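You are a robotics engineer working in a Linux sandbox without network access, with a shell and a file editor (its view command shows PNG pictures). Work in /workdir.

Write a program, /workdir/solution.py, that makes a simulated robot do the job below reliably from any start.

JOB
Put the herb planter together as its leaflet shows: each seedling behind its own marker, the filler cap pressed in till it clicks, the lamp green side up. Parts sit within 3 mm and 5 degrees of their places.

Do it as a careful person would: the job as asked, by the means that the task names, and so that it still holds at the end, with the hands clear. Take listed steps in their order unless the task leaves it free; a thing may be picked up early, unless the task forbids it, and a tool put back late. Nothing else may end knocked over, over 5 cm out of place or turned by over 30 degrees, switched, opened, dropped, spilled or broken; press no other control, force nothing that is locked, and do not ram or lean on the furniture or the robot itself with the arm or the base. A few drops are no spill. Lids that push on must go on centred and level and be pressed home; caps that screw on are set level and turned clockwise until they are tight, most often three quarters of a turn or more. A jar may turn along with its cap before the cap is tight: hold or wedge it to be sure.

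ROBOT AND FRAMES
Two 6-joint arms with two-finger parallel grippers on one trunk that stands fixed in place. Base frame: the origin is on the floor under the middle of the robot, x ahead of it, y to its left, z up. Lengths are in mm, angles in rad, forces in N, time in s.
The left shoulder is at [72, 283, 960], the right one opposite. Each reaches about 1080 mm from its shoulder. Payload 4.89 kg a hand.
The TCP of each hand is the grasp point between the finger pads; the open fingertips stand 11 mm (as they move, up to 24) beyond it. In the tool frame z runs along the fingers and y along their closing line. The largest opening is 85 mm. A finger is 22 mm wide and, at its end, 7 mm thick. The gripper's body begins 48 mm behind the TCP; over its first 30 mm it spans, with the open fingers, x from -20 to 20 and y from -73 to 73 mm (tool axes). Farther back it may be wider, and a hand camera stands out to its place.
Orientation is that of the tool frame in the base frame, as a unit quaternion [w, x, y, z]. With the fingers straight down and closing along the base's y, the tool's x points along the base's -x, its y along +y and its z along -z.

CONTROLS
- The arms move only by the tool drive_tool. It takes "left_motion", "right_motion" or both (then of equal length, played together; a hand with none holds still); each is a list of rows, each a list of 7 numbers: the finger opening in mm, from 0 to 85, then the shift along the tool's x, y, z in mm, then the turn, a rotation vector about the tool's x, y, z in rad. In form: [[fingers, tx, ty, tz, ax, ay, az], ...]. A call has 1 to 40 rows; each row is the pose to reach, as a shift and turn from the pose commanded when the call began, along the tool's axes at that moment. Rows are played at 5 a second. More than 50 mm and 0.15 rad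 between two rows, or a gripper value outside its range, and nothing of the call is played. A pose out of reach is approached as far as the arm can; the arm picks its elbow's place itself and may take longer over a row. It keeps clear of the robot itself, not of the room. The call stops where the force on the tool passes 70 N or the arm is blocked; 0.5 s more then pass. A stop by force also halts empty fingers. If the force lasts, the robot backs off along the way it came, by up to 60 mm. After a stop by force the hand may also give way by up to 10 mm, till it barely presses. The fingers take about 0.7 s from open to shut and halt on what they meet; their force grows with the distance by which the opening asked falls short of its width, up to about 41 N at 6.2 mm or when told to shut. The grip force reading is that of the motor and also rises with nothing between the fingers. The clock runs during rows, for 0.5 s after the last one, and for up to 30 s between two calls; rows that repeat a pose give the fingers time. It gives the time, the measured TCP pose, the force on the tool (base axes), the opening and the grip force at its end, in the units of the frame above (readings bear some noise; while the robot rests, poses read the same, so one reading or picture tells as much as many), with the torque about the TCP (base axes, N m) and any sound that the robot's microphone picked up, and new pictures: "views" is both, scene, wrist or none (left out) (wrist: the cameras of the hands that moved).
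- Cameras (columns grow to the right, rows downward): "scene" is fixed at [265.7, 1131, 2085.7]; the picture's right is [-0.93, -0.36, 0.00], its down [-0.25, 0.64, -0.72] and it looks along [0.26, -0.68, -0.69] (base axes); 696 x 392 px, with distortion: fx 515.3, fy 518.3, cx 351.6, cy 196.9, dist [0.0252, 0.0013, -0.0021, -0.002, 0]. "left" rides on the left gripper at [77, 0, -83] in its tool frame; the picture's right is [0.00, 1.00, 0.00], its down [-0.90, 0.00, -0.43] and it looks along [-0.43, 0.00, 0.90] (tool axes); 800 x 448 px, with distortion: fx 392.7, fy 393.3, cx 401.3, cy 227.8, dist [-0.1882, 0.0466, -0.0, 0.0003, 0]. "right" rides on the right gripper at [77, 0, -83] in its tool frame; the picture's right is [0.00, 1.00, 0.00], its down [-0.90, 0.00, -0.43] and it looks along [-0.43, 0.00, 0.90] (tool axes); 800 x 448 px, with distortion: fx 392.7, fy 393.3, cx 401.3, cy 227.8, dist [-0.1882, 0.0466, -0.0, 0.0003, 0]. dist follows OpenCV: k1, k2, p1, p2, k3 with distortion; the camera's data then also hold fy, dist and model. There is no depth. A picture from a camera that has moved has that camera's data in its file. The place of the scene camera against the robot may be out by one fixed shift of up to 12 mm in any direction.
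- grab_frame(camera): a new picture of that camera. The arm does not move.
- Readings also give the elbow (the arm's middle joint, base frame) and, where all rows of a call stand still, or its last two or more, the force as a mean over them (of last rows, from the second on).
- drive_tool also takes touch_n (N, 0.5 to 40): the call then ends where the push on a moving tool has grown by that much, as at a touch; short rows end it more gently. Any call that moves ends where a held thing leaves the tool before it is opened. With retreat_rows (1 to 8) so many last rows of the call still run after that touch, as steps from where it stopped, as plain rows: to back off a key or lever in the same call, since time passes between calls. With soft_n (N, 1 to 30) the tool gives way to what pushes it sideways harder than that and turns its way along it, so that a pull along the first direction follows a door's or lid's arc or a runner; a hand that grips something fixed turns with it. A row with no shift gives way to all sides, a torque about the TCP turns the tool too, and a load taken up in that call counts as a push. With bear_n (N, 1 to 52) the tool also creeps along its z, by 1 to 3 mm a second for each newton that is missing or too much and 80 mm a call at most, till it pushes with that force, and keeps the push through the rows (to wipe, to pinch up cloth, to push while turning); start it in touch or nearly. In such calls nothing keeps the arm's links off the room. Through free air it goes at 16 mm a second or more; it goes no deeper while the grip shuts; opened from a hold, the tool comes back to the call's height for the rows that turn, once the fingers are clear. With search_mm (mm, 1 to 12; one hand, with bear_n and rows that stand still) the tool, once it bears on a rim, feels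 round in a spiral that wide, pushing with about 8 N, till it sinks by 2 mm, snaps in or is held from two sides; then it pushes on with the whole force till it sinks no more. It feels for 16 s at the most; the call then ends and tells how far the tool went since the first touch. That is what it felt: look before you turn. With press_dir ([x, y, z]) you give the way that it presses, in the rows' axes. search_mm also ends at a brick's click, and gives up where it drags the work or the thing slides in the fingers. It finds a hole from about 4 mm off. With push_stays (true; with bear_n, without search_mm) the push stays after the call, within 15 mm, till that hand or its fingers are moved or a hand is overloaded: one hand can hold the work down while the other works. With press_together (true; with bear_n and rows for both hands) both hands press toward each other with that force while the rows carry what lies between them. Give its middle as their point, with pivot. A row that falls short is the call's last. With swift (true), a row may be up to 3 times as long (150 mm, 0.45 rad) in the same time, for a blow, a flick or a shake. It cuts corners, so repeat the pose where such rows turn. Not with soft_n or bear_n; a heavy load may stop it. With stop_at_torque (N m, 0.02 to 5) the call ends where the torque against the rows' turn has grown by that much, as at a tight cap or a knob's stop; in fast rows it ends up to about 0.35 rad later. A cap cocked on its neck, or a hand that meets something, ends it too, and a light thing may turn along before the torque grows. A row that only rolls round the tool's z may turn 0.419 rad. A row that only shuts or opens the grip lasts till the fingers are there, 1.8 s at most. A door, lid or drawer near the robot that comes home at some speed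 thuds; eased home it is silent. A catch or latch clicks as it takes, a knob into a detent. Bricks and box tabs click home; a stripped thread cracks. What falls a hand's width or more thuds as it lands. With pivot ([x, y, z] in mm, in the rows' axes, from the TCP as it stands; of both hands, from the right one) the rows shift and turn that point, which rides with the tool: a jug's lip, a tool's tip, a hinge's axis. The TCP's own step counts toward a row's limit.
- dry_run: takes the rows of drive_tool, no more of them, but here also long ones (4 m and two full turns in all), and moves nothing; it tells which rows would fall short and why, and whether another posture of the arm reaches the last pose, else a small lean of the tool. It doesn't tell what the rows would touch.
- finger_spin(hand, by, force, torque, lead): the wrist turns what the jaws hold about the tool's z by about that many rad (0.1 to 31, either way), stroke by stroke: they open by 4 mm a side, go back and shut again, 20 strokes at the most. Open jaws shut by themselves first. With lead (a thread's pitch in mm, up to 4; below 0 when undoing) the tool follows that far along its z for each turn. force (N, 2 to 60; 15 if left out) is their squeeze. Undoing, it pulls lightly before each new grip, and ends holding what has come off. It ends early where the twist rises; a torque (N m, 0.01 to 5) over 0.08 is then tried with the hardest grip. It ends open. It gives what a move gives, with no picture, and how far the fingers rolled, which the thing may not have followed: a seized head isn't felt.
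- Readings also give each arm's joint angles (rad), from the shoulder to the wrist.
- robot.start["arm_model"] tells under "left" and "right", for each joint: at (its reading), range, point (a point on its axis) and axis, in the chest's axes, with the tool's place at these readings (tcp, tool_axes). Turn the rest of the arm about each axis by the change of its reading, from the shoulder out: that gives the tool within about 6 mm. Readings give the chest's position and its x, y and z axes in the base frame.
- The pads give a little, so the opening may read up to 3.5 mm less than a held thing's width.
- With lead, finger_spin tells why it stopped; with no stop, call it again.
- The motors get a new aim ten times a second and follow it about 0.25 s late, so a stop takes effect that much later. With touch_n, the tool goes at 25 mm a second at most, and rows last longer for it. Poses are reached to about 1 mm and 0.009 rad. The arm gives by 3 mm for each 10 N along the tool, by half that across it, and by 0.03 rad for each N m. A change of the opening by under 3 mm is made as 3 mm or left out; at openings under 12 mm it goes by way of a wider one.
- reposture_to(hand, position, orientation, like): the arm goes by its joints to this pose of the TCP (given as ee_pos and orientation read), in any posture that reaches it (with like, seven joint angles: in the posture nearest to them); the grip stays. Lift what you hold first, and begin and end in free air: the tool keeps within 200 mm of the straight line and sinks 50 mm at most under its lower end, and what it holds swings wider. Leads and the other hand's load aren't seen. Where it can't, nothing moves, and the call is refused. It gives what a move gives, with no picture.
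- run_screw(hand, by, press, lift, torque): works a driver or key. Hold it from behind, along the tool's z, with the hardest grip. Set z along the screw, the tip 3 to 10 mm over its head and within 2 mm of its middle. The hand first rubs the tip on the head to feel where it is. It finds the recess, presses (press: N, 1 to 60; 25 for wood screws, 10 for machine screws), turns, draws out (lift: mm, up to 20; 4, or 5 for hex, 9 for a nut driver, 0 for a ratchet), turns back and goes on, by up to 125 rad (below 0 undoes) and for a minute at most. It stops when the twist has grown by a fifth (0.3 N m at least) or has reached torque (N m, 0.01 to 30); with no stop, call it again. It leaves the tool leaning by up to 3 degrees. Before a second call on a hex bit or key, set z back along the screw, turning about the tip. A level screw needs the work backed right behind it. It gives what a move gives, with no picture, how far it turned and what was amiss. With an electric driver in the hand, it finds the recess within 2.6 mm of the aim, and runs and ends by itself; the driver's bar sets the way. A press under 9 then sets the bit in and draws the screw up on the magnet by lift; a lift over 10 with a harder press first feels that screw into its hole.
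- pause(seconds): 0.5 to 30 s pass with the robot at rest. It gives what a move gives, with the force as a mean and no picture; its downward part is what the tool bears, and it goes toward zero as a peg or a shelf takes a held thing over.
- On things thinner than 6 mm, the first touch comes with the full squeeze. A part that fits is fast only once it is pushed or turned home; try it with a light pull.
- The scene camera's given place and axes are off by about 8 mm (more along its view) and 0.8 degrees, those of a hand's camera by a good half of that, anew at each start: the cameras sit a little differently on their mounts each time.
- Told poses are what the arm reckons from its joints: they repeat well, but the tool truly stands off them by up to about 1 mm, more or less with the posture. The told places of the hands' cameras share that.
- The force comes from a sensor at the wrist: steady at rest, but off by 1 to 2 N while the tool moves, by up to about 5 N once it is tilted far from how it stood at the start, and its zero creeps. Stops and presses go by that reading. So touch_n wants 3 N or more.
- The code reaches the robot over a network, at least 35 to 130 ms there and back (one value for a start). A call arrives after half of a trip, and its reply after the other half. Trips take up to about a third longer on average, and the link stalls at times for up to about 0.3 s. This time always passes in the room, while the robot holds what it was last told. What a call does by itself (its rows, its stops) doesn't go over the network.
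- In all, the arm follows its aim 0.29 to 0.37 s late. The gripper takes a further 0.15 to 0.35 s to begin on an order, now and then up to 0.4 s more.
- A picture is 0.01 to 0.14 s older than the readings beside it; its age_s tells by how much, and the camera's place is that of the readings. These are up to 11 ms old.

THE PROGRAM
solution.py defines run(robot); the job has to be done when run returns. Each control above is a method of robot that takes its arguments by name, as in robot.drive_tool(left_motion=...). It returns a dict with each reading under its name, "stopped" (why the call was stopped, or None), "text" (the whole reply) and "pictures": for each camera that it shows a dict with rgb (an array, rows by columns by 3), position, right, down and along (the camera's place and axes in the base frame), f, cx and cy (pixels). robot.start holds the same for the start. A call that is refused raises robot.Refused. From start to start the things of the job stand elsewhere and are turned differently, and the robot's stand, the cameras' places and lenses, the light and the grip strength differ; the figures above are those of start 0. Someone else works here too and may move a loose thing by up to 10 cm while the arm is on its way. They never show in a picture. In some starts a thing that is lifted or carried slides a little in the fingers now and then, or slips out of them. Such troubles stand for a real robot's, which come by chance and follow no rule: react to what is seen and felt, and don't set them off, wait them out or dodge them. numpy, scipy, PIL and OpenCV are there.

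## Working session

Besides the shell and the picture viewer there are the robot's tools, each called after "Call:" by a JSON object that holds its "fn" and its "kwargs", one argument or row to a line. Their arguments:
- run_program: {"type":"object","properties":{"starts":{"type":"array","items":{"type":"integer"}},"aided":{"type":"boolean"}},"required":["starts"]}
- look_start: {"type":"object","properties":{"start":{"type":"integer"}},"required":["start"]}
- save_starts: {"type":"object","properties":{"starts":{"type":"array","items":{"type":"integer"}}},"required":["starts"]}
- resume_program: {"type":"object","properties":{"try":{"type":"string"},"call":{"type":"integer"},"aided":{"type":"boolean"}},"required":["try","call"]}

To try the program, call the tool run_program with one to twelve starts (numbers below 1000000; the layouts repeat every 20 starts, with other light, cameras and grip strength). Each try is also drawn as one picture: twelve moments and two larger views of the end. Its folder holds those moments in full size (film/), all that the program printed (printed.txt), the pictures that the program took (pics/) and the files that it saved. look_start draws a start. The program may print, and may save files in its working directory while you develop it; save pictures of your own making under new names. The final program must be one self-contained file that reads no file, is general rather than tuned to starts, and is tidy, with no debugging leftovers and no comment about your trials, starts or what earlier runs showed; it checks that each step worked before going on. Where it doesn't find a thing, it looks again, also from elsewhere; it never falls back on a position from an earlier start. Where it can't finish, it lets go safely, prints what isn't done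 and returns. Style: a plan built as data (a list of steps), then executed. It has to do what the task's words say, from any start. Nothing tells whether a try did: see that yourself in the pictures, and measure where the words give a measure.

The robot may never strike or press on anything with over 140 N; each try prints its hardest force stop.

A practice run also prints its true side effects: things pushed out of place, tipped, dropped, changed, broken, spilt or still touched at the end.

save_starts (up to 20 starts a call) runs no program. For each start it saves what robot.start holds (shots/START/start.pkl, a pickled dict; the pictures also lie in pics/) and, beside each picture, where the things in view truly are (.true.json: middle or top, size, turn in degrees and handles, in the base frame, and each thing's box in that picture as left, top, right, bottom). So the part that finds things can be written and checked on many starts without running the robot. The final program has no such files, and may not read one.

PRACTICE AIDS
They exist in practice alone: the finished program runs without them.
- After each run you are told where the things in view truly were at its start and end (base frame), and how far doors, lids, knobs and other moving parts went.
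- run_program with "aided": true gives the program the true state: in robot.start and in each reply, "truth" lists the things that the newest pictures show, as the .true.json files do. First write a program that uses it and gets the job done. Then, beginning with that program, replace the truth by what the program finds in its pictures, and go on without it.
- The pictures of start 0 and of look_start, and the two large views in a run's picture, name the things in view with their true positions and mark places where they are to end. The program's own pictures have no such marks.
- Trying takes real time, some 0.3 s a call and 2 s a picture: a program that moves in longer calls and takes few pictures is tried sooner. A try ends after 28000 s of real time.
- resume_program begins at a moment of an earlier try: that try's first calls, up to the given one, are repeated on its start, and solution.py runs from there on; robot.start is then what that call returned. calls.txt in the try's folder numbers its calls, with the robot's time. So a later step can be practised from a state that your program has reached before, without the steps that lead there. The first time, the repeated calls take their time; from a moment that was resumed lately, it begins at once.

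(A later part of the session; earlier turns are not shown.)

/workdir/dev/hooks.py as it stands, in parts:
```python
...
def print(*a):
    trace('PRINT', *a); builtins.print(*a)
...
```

```bash
cd /workdir; sed -n '/STATE .* deck onto/,/STATE .* net cup/p' runs/041_start216/trace.txt | grep -v -E "searched" | cut -c1-200 | head -80
```

```text
  57.3  213 STATE 49 deck onto the trough
  57.3  213 FETCH deck [ 790.09 -207.81  780.45] right cost 8.5 ((0, -34.4, -4), 0, 51, 4.5) tilt 0 slack 173 roll -4
  57.4  218 view 31 right [ 788.7 -242.2  863.3] call 50
  57.5  218   fit#157 deck [31] [ 790.22 -207.1   780.62] d [0.13 0.7  0.17] [0.   0.03 0.05] e0.94 c0.79 n151 
  57.5  223   call 52 right {'touch_n': 5} [790.5, -241.7, 793.0] F [0.1, -0.1, 0.4] w 62.0 62.3 0.0 
  57.5  224   call 53 right {} [790.5, -241.7, 792.9] F [0.2, -0.2, 0.5] w 62.0 62.3 0.2 
  57.6  224 view 32 right [ 790.5 -241.7  792.9] call 53
  57.6  224   fit#158 deck [32] [ 790.47 -206.95  780.49] d [ 0.25  0.16 -0.13] [ 0.   -0.01  0.  ] e0.96 c0.87 n82 
  57.7  224   fit#159 deck [31, 32] [ 790.37 -207.02  780.5 ] d [-0.09 -0.07  0.01] [ 0.02  0.02 -0.02] e0.96 c0.83 n233 
  57.7  226   call 54 right {} [790.4, -241.6, 793.0] F [0.4, -0.3, 0.5] w 0.0 50.9 35.9 
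  57.7  228 view 33 right [ 789.9 -241.8  849. ] call 55
  57.8  228   fit#160 deck [33] [-0.26 33.27 12.41] d [-0.5  -1.13 -0.01] [-0.15 -0.02  0.08] e0.93 c0.97 n76 HAND
  57.9  234 view 34 right [866.9 -71.6 933.3] call 56
  57.9  234   fit#161 trough [34] [789.85  48.95 825.2 ] d [-1.    0.58 -0.28] [ 0.02 -0.02 -0.26] e0.91 c0.78 n40 
  58.0  237 view 35 right [757.9  48.7 917.8] call 57
  58.1  238 view 36 right [758.1  48.5 904.2] call 58
  58.1  238   fit#162 deck [35, 36] [-0.46 34.09 13.7 ] d [-0.69 -0.31  1.29] [-0.39 -0.39  0.05] e0.38 c0.75 n157 HAND
  59.1  238   SLIDE deck [-0.52 -0.99  4.66] [ 0.56 -0.16  0.07]
  59.1  238 PRINT deck onto the trough: the deck has slid in the fingers
  59.1  241   call 59 right {} [758.1, 48.5, 904.2] F [0.2, -0.3, -1.8] w 0.0 50.9 36.2 
  59.1  241 view 37 right [758.1  48.5 904.2] call 60
  59.2  241   fit#188 deck [37] [-0.35 33.41 17.39] d [-0.02  0.01 -0.01] [0.03 0.02 0.  ] e0.78 c0.74 n80 HAND
  59.7  241 STATE 60 deck onto the trough
  59.8  244 view 38 right [865.4 -71.8 937.9] call 61
  59.8  244   fit#214 trough [38] [789.86  49.   824.93] d [ 0.02  0.04 -0.27] [ 0.02 -0.02  0.04] e0.86 c0.95 n40 
  59.9  247   call 62 right {} [756.4, 50.1, 923.7] F [0.3, -0.6, 0.0] w 0.0 33.1 1.9 {'stopped': 'stopped in row 9 (right hand): the held thing left the tool; the commanded pose is now the measured o
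  59.9  247 PRINT deck onto the trough: the right arm was stopped in row 9 (right hand): the held thing left the tool; the commanded pose is now the measured one
  59.9  249   call 63 right {} [756.5, 49.9, 923.4] F [0.0, -0.4, 0.1] w 0.0 0.0 27.8 
  59.9  249 view 39 right [756.5  49.9 923.4] call 64
  60.0  249   fit#215 deck [39] [-0.5  33.03 17.61] d [-0.17 -0.37  0.21] [0.09 0.08 0.04] e0.15 c0.86 n72 HAND
  60.4  249 PRINT deck onto the trough: the deck has left the right hand
  60.5  252   call 65 right {} [756.5, 49.9, 923.4] F [-0.3, -0.5, 0.1] w 62.0 62.3 0.0 
  60.5  253 view 40 right [755.6  49.4 993.8] call 66
  60.5  253 HUNT deck [790.08  49.34 906.34]
  60.7  267 view 41 left [ 788.   145.1 1002.4] call 68
  60.8  272 view 42 left [ 772.7   54.9 1004.2] call 69
  60.9  278 view 43 left [ 730.1  -24.8 1001.9] call 70
  61.1  278   fit#241 deck [41, 42, 43] [790.92  48.88 904.95] d [ 0.84 -0.46 -1.39] [0.25 0.29 0.36] e0.21 c0.55 n581 
  61.2  278   fit#242 mint seedling [42, 43] [824.92 255.2  824.49] d [ 0.06  0.34 -0.32] [0. 0. 0.] e0.69 c0.98 n104 
  61.2  278 LOSE deck [790.08  49.34 906.34]
  87.1  278   fit#267 deck [41, 42, 43] [818.3   50.58 837.98] d [ 2.23  3.24 -5.09] [-1.23  0.09  0.49] e0.96 c0.92 n585 
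  87.2  278   fit#268 deck [41, 42, 43] [818.31  50.58 837.97] d [-4.77 -3.75  5.9 ] [-1.24  0.09  0.49] e0.96 c0.92 n585 
  88.0  278   fit#275 float [41, 42, 43] [758.78 169.76 861.83] d [0.08 0.55 0.87] [-0.39  0.03 -0.  ] e0.87 c0.94 n158 
  88.0  278 HUNTED deck [818.3   50.58 837.98] [0.   0.02 1.  ] []
  88.0  278   TRUTH deck [818.0, 51.0, 830.0] tilt 1 yaw -94.0 mine [818.29  50.4  829.98] 1
  88.0  278 STATE 70 deck onto the trough
  88.2  278 FETCH deck [818.3   50.58 837.98] left cost 9.0 ((0, -34.4, -4), 0, 51, 4.5) tilt 0 slack 106 roll -77
  88.3  316 view 44 left [784.1  54.9 920.7] call 72
  88.4  316   fit#276 deck [44] [818.25  50.27 838.59] d [-0.06 -0.31  0.61] [-0.05  0.01  0.06] e0.59 c0.85 n144 
  88.4  321   call 74 left {'touch_n': 5} [784.2, 52.4, 851.6] F [-0.1, -0.4, 0.6] w 62.0 62.3 0.2 
  88.4  322   call 75 left {} [784.2, 52.4, 851.1] F [-0.3, 0.0, 0.8] w 62.0 62.3 0.0 
  88.5  322 view 45 left [784.2  52.4 851.1] call 75
  88.5  322   fit#277 deck [45] [818.36  50.26 838.05] d [ 0.11 -0.01 -0.53] [-0.02 -0.    0.08] e0.69 c0.67 n82 
  88.6  322   fit#278 deck [44, 45] [818.32  50.3  838.19] d [-0.04  0.04  0.13] [-0.07  0.01 -0.03] e0.65 c0.78 n226 
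  88.6  325   call 76 left {} [784.2, 52.4, 851.3] F [0.0, -0.4, 0.6] w 0.0 50.9 36.4 
  88.7  326 view 46 left [784.3  52.6 907. ] call 77
  88.7  326   fit#279 deck [46] [-0.09 34.52 12.79] d [-0.46  0.12 -0.12] [-0.1  -0.84  0.48] e0.77 c0.67 n76 HAND
  89.3  330 view 47 left [817.1 -42.3 934.4] call 78
  89.3  330   fit#305 trough [47] [789.81  48.99 824.93] d [-0.05 -0.    0.  ] [ 0.   -0.    0.35] e0.83 c0.93 n15 
  89.4  332   call 79 left {} [755.0, 48.8, 918.2] F [0.1, -0.5, 0.2] w 0.0 36.1 1.9 {'stopped': 'stopped in row 7 (left hand): the held thing left the tool; the commanded pose is now the measured one
  89.4  332 PRINT deck onto the trough: the left arm was stopped in row 7 (left hand): the held thing left the tool; the commanded pose is now the measured one
  89.4  333   call 80 left {} [755.2, 48.8, 917.9] F [0.5, -0.5, 0.2] w 0.0 0.0 25.7 
  89.4  333 view 48 left [755.2  48.8 917.9] call 81
  89.5  333   fit#306 deck [48] [ 0.49 34.53 12.46] d [ 0.12  0.13 -0.44] [-0.09  0.29 -0.04] e0.09 c0.86 n64 HAND
  89.9  333 PRINT deck onto the trough: the deck has left the left hand
  89.9  336   call 82 left {} [755.2, 48.8, 917.9] F [0.4, -0.2, 0.7] w 62.0 61.9 0.1 
  90.0  338 view 49 left [754.8  48.  988.5] call 83
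  90.0  338 HUNT deck [789.79  48.83 905.3 ]
  90.1  340 view 50 left [ 787.1  144.7 1002.2] call 84
  90.2  346 view 51 left [ 772.9   54.9 1003.7] call 85
  90.3  352 view 52 left [ 729.7  -26.1 1001.9] call 86
  90.4  352   fit#332 deck [50, 51, 52] [790.72  50.27 904.43] d [ 0.93  1.44 -0.88] [-0.22  0.01  0.08] e0.20 c0.55 n582 
  90.4  352 LOSE deck [789.79  48.83 905.3 ]
 114.4  352   fit#357 deck [50, 51, 52] [808.03  35.78 836.94] d [-0.82  2.94  4.86] [-0.09  3.04  0.62] e0.96 c0.88 n596 
 114.5  352   fit#358 deck [50, 51, 52] [808.04  35.78 836.93] d [-7.82 -4.06 15.86] [-0.09  3.04  0.63] e0.96 c0.88 n596 
 114.6  352   fit#359 deck [50, 51, 52] [808.02  35.78 836.95] d [ 6.17 -4.06 -6.13] [-0.2   3.03 -3.65] e0.96 c0.88 n596 
 115.2  352   fit#365 float [50, 51, 52] [758.64 168.77 862.38] d [-0.07 -0.44  1.41] [0.34 0.18 0.  ] e0.87 c0.99 n169 
 115.2  352 HUNTED deck [808.04  35.78 836.93] [0.05 0.   1.  ] []
 115.2  352   TRUTH deck [808.0, 36.0, 829.0] tilt 3 yaw -103.0 mine [807.61  35.76 828.94] 3
 115.2  352 STATE 86 deck onto the trough
```

```bash
cd /workdir; for r in runs/0{20,21,22,29,30,41}_*; do n=$(grep -c FETCH $r/trace.txt); ev=$(grep -E "SLIDE|call.*left the tool;" $r/trace.txt | wc -l); [ $n -gt 3 ] && { echo "$r fetches $n"; awk '/FETCH/{k=$4" "$5; f=$2} /SLIDE/{print "    slide",k,"+"$2-f"s",substr($0,index($0,"["),50)} /call.*left the tool;/{match($0,/row [0-9]+/); print "    OUT",k,"+"$2-f"s",substr($0,RSTART,RLENGTH),substr($0,index($0,"["),70)}' $r/trace.txt | head -8; }; done 2>/dev/null | cut -c1-150
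```

```text
runs/021_start100 fetches 19
    OUT dill seedling +34s row 4 [801.8, -0.7, 911.4] F [0.3, 1.5, 2.5] w 30.0 30.4 2.7 {'stopped': 'st
runs/021_start101 fetches 13
    OUT cup [750.17 +25s row 32 [802.3, 49.6, 917.8] F [-0.2, -0.4, 0.3] w 48.5 48.4 0.0 {'stopped': '
runs/021_start102 fetches 10
    OUT sage seedling +16s row 4 [674.0, 255.5, 837.9] F [-0.2, -0.7, -0.6] w 30.0 30.4 0.2 {'stopped':
    OUT dill seedling +18s row 4 [748.5, 255.5, 837.7] F [0.0, -0.2, -0.1] w 30.0 30.8 2.7 {'stopped': 
runs/021_start103 fetches 13
    OUT sage seedling +16s row 4 [674.4, 305.4, 836.3] F [0.1, -0.2, 0.2] w 30.0 30.4 0.7 {'stopped': '
    OUT sage seedling +55s row 8 [806.5, 181.0, 910.6] F [0.8, -1.4, 1.3] w 30.0 29.0 3.3 {'stopped': '
runs/021_start104 fetches 8
    OUT sage seedling +21s row 4 [673.9, 154.6, 836.8] F [0.7, 0.7, 0.2] w 30.0 33.6 1.4 {'stopped': 's
runs/021_start109 fetches 12
runs/021_start111 fetches 11
    OUT cup [750.01 +23s row 20 [802.0, 0.6, 969.5] F [0.1, -1.3, 0.3] w 48.5 47.1 0.0 {'stopped': 'st
    OUT sage seedling +39s row 6 [803.8, 73.1, 911.5] F [1.4, -1.1, 3.2] w 30.0 30.3 2.8 {'stopped': 's
    OUT sage seedling +44s row 4 [957.1, 57.8, 783.3] F [-0.2, -0.5, 0.1] w 30.0 30.3 0.2 {'stopped': '
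    OUT sage seedling +26s row 4 [801.9, 76.1, 872.4] F [0.2, -0.9, 0.9] w 30.0 30.0 0.6 {'stopped': 's
    OUT sage seedling +49s row 9 [798.6, 71.9, 912.6] F [-0.8, -0.8, 1.2] w 30.0 30.3 1.0 {'stopped': '
runs/021_start116 fetches 14
runs/021_start119 fetches 11
    OUT sage seedling +44s row 4 [815.5, 151.6, 875.3] F [-0.3, 0.8, 0.4] w 30.0 30.7 2.1 {'stopped': '
    OUT sage seedling +24s row 4 [945.8, 110.5, 786.1] F [1.8, -0.1, -0.2] w 30.0 33.5 0.0 {'stopped': 
runs/022_start100 fetches 17
    OUT deck [ +22s row 23 [758.3, -21.2, 918.3] F [0.1, -0.1, 0.5] w 0.0 38.1 1.4 {'stopped': 's
    slide dill marker +21s [-2.79 -0.83  8.59] [0.45 0.46 0.08]
runs/022_start101 fetches 16
runs/022_start102 fetches 15
    OUT dill seedling +15s row 4 [749.3, 255.3, 834.3] F [0.2, -0.2, -0.1] w 30.0 30.8 2.3 {'stopped': 
    OUT mint seedling +13s row 4 [824.8, 255.4, 832.8] F [0.3, -0.3, -0.4] w 30.0 30.4 0.1 {'stopped': 
runs/022_start119 fetches 15
    slide sage seedling +14s [-1.52  0.26  2.13] [ 0.2  -0.48  0.  ]
    OUT mint seedling +13s row 4 [817.5, 263.7, 834.5] F [0.4, -0.1, 2.4] w 30.0 25.2 15.2 {'stopped': 
runs/029_start201 fetches 43
    slide cup [801.53 +53s [-6.47  0.27  4.38] [-0.07  1.07 -0.1 ]
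    slide cup [801.62 +54s [-2.95  0.27  3.45] [-0.07 -1.19 -0.13]
runs/029_start202 fetches 15
    OUT sage seedling +17s row 4 [676.4, 254.5, 834.2] F [0.0, 0.6, 0.7] w 31.5 32.4 1.5 {'stopped': 's
    OUT dill seedling +19s row 4 [751.1, 254.5, 834.6] F [0.7, 0.5, 0.3] w 31.5 34.0 4.8 {'stopped': 's
    OUT dill seedling +22s row 4 [751.1, 254.6, 834.0] F [0.4, 0.5, -0.1] w 31.5 32.4 0.8 {'stopped': '
runs/029_start204 fetches 16
runs/029_start209 fetches 15
runs/029_start213 fetches 15
    slide mint marker +14s [-1.31 -0.2   2.13] [ 0.13 -0.63  0.08]
runs/030_start201 fetches 15
    slide cup [674.11 +25s [ 0.18 -0.66  0.  ] [-0.94  0.31 -0.03]
    OUT mint seedling +16s row 4 [824.7, 253.6, 833.0] F [0.1, -0.3, 0.3] w 31.5 31.7 0.1 {'stopped': '
runs/030_start216 fetches 15
    slide deck [ +15s [-0.09 -1.21  5.1 ] [ 1.06 -0.02  0.11]
    OUT mint seedling +19s row 4 [825.0, 254.6, 898.9] F [-0.4, 0.0, 0.0] w 31.5 31.5 1.9 {'stopped': '
    slide mint seedling +21s [ 1.95 -0.52  3.33] [ 0.03 -8.85  0.  ]
    slide mint marker +23s [-1.65 -0.26  9.18] [0.09 1.75 0.2 ]
runs/041_start104 fetches 23
    slide float [ +16s [ 1.57  0.05 -5.39] [ 0.02 -2.16 -0.04]
runs/041_start113 fetches 5
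runs/041_start119 fetches 17
runs/041_start201 fetches 6
    OUT deck [ +23s row 6 [790.8, -238.1, 933.8] F [-0.9, 0.6, 1.0] w 0.0 35.5 1.4 {'stopped': '
    OUT deck [ +18s row 4 [790.9, -212.7, 850.5] F [-0.7, -0.2, 0.6] w 0.0 40.3 0.1 {'stopped': 
    OUT deck [ +18s row 4 [792.1, -213.4, 849.6] F [-0.4, -0.5, 0.4] w 0.0 28.0 2.4 {'stopped': 
    OUT deck [ +26s row 6 [777.9, 24.7, 934.6] F [-0.6, -0.4, 0.5] w 0.0 27.2 1.6 {'stopped': 's
runs/041_start216 fetches 10
    slide deck [ +25s [-0.52 -0.99  4.66] [ 0.56 -0.16  0.07]
    OUT deck [ +34s row 9 [756.4, 50.1, 923.7] F [0.3, -0.6, 0.0] w 0.0 33.1 1.9 {'stopped': 'st
    OUT deck [818.3 +54s row 7 [755.0, 48.8, 918.2] F [0.1, -0.5, 0.2] w 0.0 36.1 1.9 {'stopped': 'st
```

```bash
cd /workdir; python - <<'EOF'
import cv2,numpy as np,glob
ims=[]
for r in ('216','201','102','113'):
    f=sorted(glob.glob(f'runs/041_start{r}/film/*'))
    if r=='216': print(f)
    im=cv2.imread(f'runs/041_start{r}/film.png'); print(im.shape)
    h=im.shape[0]; ims.append(cv2.resize(im[int(h*0.6):],None,fx=0.7,fy=0.7,interpolation=cv2.INTER_AREA))
cv2.imwrite('v/ends.png',np.vstack(ims))
EOF
for r in runs/041_*; do echo $r $(stat -c %y $r/trace.txt | cut -c12-19) $(tail -1 $r/trace.txt); done
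```

```text
['runs/041_start216/film/00_0s.png', 'runs/041_start216/film/01_30s.png', 'runs/041_start216/film/02_66s.png', 'runs/041_start216/film/03_124s.png', 'runs/041_start216/film/04_159s.png', 'runs/041_start216/film/05_205s.png', 'runs/041_start216/film/06_315s.png', 'runs/041_start216/film/07_407s.png', 'runs/041_start216/film/08_510s.png', 'runs/041_start216/film/09_642s.png', 'runs/041_start216/film/10_801s.png', 'runs/041_start216/film/11_968s.png']
(1000, 1280, 3)
(1000, 1280, 3)
(1000, 1280, 3)
(1000, 1280, 3)
runs/041_start102 04:32:02 119.6 428 end
runs/041_start104 06:01:43 810.9 2603 end
runs/041_start113 04:40:45 119.3 622 end
runs/041_start119 05:07:08 142.3 1220 end
runs/041_start201 04:37:39 152.6 544 end
runs/041_start216 04:55:08 235.7 968 end
```

View /workdir/v/ends.png

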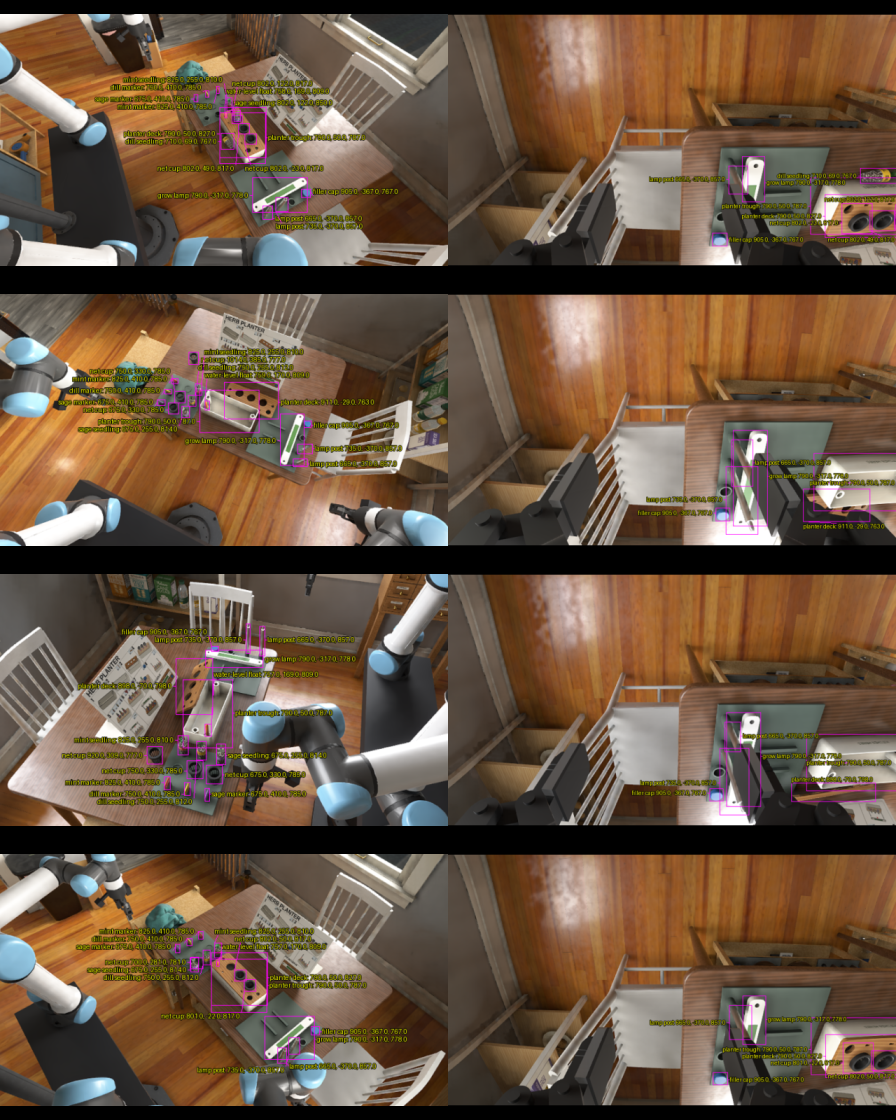

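```bash
cd /workdir; for r in 041_start119 041_start104 041_start216; do echo $r; grep -E "FETCH .* seedling|LOWERED .* seedling|HUNTED .* seedling|TRUTH .* seedling|PRINT .*seedling:.*sit|w 31" runs/$r/trace.txt | grep -v "touch_n" | cut -c8-150 | head -34; done
```

```text
041_start119
 227 view 31 right [ 795.6 -224.   793.4] call 57
 392 FETCH sage seedling [667.58 254.29 825.8 ] left cost 5.7 ((0, 0, -8), 0, 35, 7) tilt 0 slack 287 roll 3
 405   call 132 left {} [668.1, 253.7, 834.3] F [0.1, -0.1, 1.0] w 31 32.0 1.2 
 430 LOWERED sage seedling left -0.6 early 0.0 side [ 0.69 -0.64] tool [ 0.  0. -1.] roll -2
 451 HUNTED sage seedling [802.05 121.59 861.34] [ 0.03 -0.02  1.  ] []
 451   TRUTH sage seedling [802.0, 122.0, 850.0] tilt 0 yaw -101.0 mine [801.12 122.21 827.36] 2
 451 FETCH dill seedling [742.4  259.03 825.95] left cost 6.5 ((0, 0, -8), 0, 35, 7) tilt 0 slack 217 roll 2
 466   call 155 left {} [742.8, 258.8, 834.9] F [0.4, -0.6, 1.1] w 31 32.0 1.4 
 497 HUNTED dill seedling [742.72 258.87 825.91] [0. 0. 1.] []
 497   TRUTH dill seedling [743.0, 259.0, 812.0] tilt 0 yaw -83.0 mine [742.69 258.81 791.91] 0
 497 FETCH dill seedling [742.72 258.87 825.91] left cost 6.5 ((0, 0, -8), 0, 35, 7) tilt 0 slack 217 roll 2
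 514   call 171 left {} [742.8, 258.4, 835.2] F [0.7, 0.2, 2.3] w 31 32.0 1.4 
 540 LOWERED dill seedling left -0.3 early 0.0 side [-0.1  0.2] tool [ 0. -0. -1.] roll -28
 559 HUNTED dill seedling [802.07  50.97 860.8 ] [ 0.01 -0.02  1.  ] []
 559   TRUTH dill seedling [802.0, 51.0, 848.0] tilt 0 yaw -126.0 mine [801.72  51.81 826.82] 2
 559 FETCH mint seedling [817.29 264.72 825.04] left cost 6.8 ((0, 0, -8), 0, 35, 7) tilt 0 slack 146 roll 2
 575   call 195 left {} [818.1, 264.4, 834.3] F [0.8, -0.2, 1.5] w 31 32.0 1.6 
 603 LOWERED mint seedling left -0.1 early 0.0 side [-0.33  0.05] tool [ 0.    0.01 -1.  ] roll -23
 632 HUNTED mint seedling [800.   -20.24 860.99] [ 0.   -0.01  1.  ] []
 632   TRUTH mint seedling [800.0, -21.0, 846.0] tilt 0 yaw -131.0 mine [799.98 -19.9  826.99] 1
 632 PRINT mint seedling: the mint seedling does not sit right
 632 FETCH mint seedling [800.   -20.24 860.99] right cost 21.6 ((0, 0, -6), 0, 35, 5) tilt 0 slack 71 roll 27
 647   call 221 right {} [799.7, -20.4, 874.3] F [-0.5, -0.1, 1.3] w 31 32.0 1.9 
 670 LOWERED mint seedling left -0.7 early 0.0 side [ 0.32 -0.21] tool [-0.01 -0.01 -1.  ] roll 26
 692 HUNTED mint seedling [802.02 -21.94 861.17] [ 0. -0.  1.] []
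 692   TRUTH mint seedling [802.0, -23.0, 846.0] tilt 0 yaw -131.0 mine [801.99 -21.82 827.17] 0
041_start104
 223 view 31 right [ 774.2 -326.3 1001.3] call 45
 592 FETCH sage seedling [674.93 154.77 825.61] left cost 6.0 ((0, 0, -8), 0, 35, 7) tilt 0 slack 249 roll -3
 605   call 177 left {} [675.1, 155.0, 834.3] F [-0.7, 0.3, 0.6] w 31 31.3 2.1 
 606   call 178 left {} [675.1, 155.0, 834.3] F [-0.7, 0.4, 0.9] w 31.3 31.3 2.5 
 627 LOWERED sage seedling left -0.9 early 0.0 side [-0.56  0.12] tool [-0.02  0.01 -1.  ] roll 4
 648 HUNTED sage seedling [799.09  23.28 860.7 ] [-0.01  0.02  1.  ] []
 648   TRUTH sage seedling [799.0, 24.0, 850.0] tilt 0 yaw -90.0 mine [799.38  22.72 826.71] 1
 648 FETCH dill seedling [749.78 155.26 824.91] left cost 7.1 ((0, 0, -8), 0, 35, 7) tilt 0 slack 180 roll -4
 664   call 199 left {} [750.1, 154.6, 833.1] F [0.2, 0.6, 0.6] w 31 31.9 1.5 
 665   call 200 left {} [750.0, 154.5, 833.1] F [-0.1, 0.8, 0.8] w 31.9 31.9 1.4 
 670   call 202 left {} [757.8, 104.5, 1019.7] F [-0.4, 0.7, -0.4] w 31.9 44.1 0.1 {'stopped': 'stopped: the held thing left the tool (dev)', '
 672   call 203 left {} [758.0, 104.3, 1019.4] F [-0.3, 1.0, -0.3] w 31.9 31.9 0.1 
 693 HUNTED dill seedling [749.74 154.35 824.43] [0. 0. 1.] []
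 693   TRUTH dill seedling [750.0, 155.0, 812.0] tilt 0 yaw -95.0 mine [749.69 154.34 790.43] 0
 693 FETCH dill seedling [749.74 154.35 824.43] left cost 7.1 ((0, 0, -8), 0, 35, 7) tilt 0 slack 179 roll 3
 709   call 214 left {} [750.0, 153.8, 834.0] F [-0.5, 0.9, 0.6] w 31 31.9 2.1 
 710   call 215 left {} [749.9, 153.8, 834.0] F [-0.5, 0.8, 0.9] w 31.9 31.9 1.9 
 732 LOWERED dill seedling left 0.0 early 0.0 side [ 0.65 -0.44] tool [-0. -0. -1.] roll -22
 759 HUNTED dill seedling [802.53 -49.33 860.11] [0.   0.01 1.  ] []
 759   TRUTH dill seedling [803.0, -49.0, 848.0] tilt 0 yaw -131.0 mine [802.4  -49.62 826.11] 1
 759 FETCH mint seedling [824.94 155.06 824.8 ] left cost 10.8 ((0, 0, -8), 0, 35, 7) tilt 10 slack 156 roll -6
 781   call 238 left {} [822.0, 155.0, 833.1] F [0.5, 1.2, 1.8] w 31 31.5 1.3 
 782   call 239 left {} [822.0, 155.0, 833.1] F [0.6, 1.3, 1.9] w 31.5 31.5 1.4 
 806 LOWERED mint seedling left -0.0 early 1.1 side [ 0.8  -0.18] tool [ 0.08 -0.14 -0.99] roll -33
 834 HUNTED mint seedling [ 802.54 -121.23  860.96] [0.02 0.02 1.  ] []
 834   TRUTH mint seedling [802.0, -121.0, 846.0] tilt 0 yaw -137.0 mine [ 801.84 -121.81  826.97] 2
2350 view 310 left [ 581.5  459.8 1032.9] call 563
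2352 view 311 left [ 581.1  240.1 1032.7] call 564
2355 view 312 left [ 580.    20.2 1031.3] call 565
2381 view 313 right [ 579.4 -134.3 1027.4] call 567
2386 view 314 right [ 593.9 -272.5 1033.1] call 568
2392 view 315 right [ 587.  -412.5 1026.6] call 569
2405 view 316 right [ 634.7 -335.1  852.1] call 571
2410 view 317 right [ 580.4 -134.8 1029.7] call 572
041_start216
 218 view 31 right [ 788.7 -242.2  863.3] call 50
 596 FETCH sage seedling [674.67 254.95 825.51] left cost 5.7 ((0, 0, -8), 0, 35, 7) tilt 0 slack 281 roll 3
 612   call 164 left {} [674.4, 254.7, 834.7] F [-0.4, -0.4, 1.1] w 31 31.5 1.6 
 614   call 165 left {} [674.3, 254.7, 834.7] F [-0.5, -0.3, 1.0] w 31.5 31.5 2.4 
 633 LOWERED sage seedling left -0.8 early 0.0 side [0.09 0.25] tool [-0.01  0.01 -1.  ] roll -3
 654 HUNTED sage seedling [801.74 121.82 861.62] [ 0.01 -0.    1.  ] []
 654   TRUTH sage seedling [802.0, 122.0, 850.0] tilt 0 yaw -105.0 mine [801.41 121.83 827.62] 1
 654 FETCH dill seedling [749.97 255.33 825.53] left cost 6.6 ((0, 0, -8), 0, 35, 7) tilt 0 slack 209 roll 3
 669   call 184 left {} [750.0, 254.3, 834.4] F [-0.1, 0.1, 1.1] w 31 31.9 1.3 
 671   call 185 left {} [750.0, 254.3, 834.4] F [0.3, 0.3, 1.3] w 31.9 31.9 1.5 
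 677   call 187 left {} [799.8, 53.2, 1020.5] F [0.1, 0.1, 0.5] w 31.9 43.7 0.1 {'stopped': 'stopped: the held thing left the tool (dev)', 'hea
 679   call 188 left {} [799.9, 53.5, 1020.4] F [0.3, -0.5, 0.6] w 31.9 31.5 0.1 
 700 HUNTED dill seedling [707.37  81.98 767.98] [-0.19  0.98  0.07] []
 700   TRUTH dill seedling [710.0, 69.0, 767.0] tilt 85 yaw 8.0 mine [713.76  48.67 765.6 ] 86
 728 HUNTED dill seedling [707.89  81.83 767.61] [-0.17  0.98  0.06] []
 728   TRUTH dill seedling [710.0, 69.0, 767.0] tilt 85 yaw 8.0 mine [713.5   48.35 765.64] 87
 757 HUNTED dill seedling [707.83  81.83 768.02] [-0.15  0.98  0.08] []
 757   TRUTH dill seedling [710.0, 69.0, 767.0] tilt 85 yaw 8.0 mine [713.1   48.35 765.26] 85
 785 HUNTED dill seedling [708.2   82.07 767.88] [-0.12  0.99  0.08] []
 785   TRUTH dill seedling [710.0, 69.0, 767.0] tilt 85 yaw 8.0 mine [712.36  48.43 765.2 ] 85
 813 HUNTED dill seedling [708.21  82.11 768.22] [-0.13  0.99  0.09] []
 813   TRUTH dill seedling [710.0, 69.0, 767.0] tilt 85 yaw 8.0 mine [712.5   48.52 765.17] 85
 841 HUNTED dill seedling [708.26  82.13 767.9 ] [-0.12  0.99  0.08] []
 841   TRUTH dill seedling [710.0, 69.0, 767.0] tilt 85 yaw 8.0 mine [712.29  48.48 765.16] 85
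 870 HUNTED dill seedling [708.25  82.09 768.04] [-0.12  0.99  0.08] []
 870   TRUTH dill seedling [710.0, 69.0, 767.0] tilt 85 yaw 8.0 mine [712.23  48.45 765.16] 85
 898 HUNTED dill seedling [708.09  82.05 768.1 ] [-0.12  0.99  0.08] []
 898   TRUTH dill seedling [710.0, 69.0, 767.0] tilt 85 yaw 8.0 mine [712.1   48.39 765.52] 86
 926 HUNTED dill seedling [708.28  82.1  768.12] [-0.12  0.99  0.08] []
 926   TRUTH dill seedling [710.0, 69.0, 767.0] tilt 85 yaw 8.0 mine [712.21  48.44 765.34] 85
 955 HUNTED dill seedling [708.11  82.04 768.02] [-0.12  0.99  0.09] []
 955   TRUTH dill seedling [710.0, 69.0, 767.0] tilt 85 yaw 8.0 mine [712.34  48.44 765.04] 85
```

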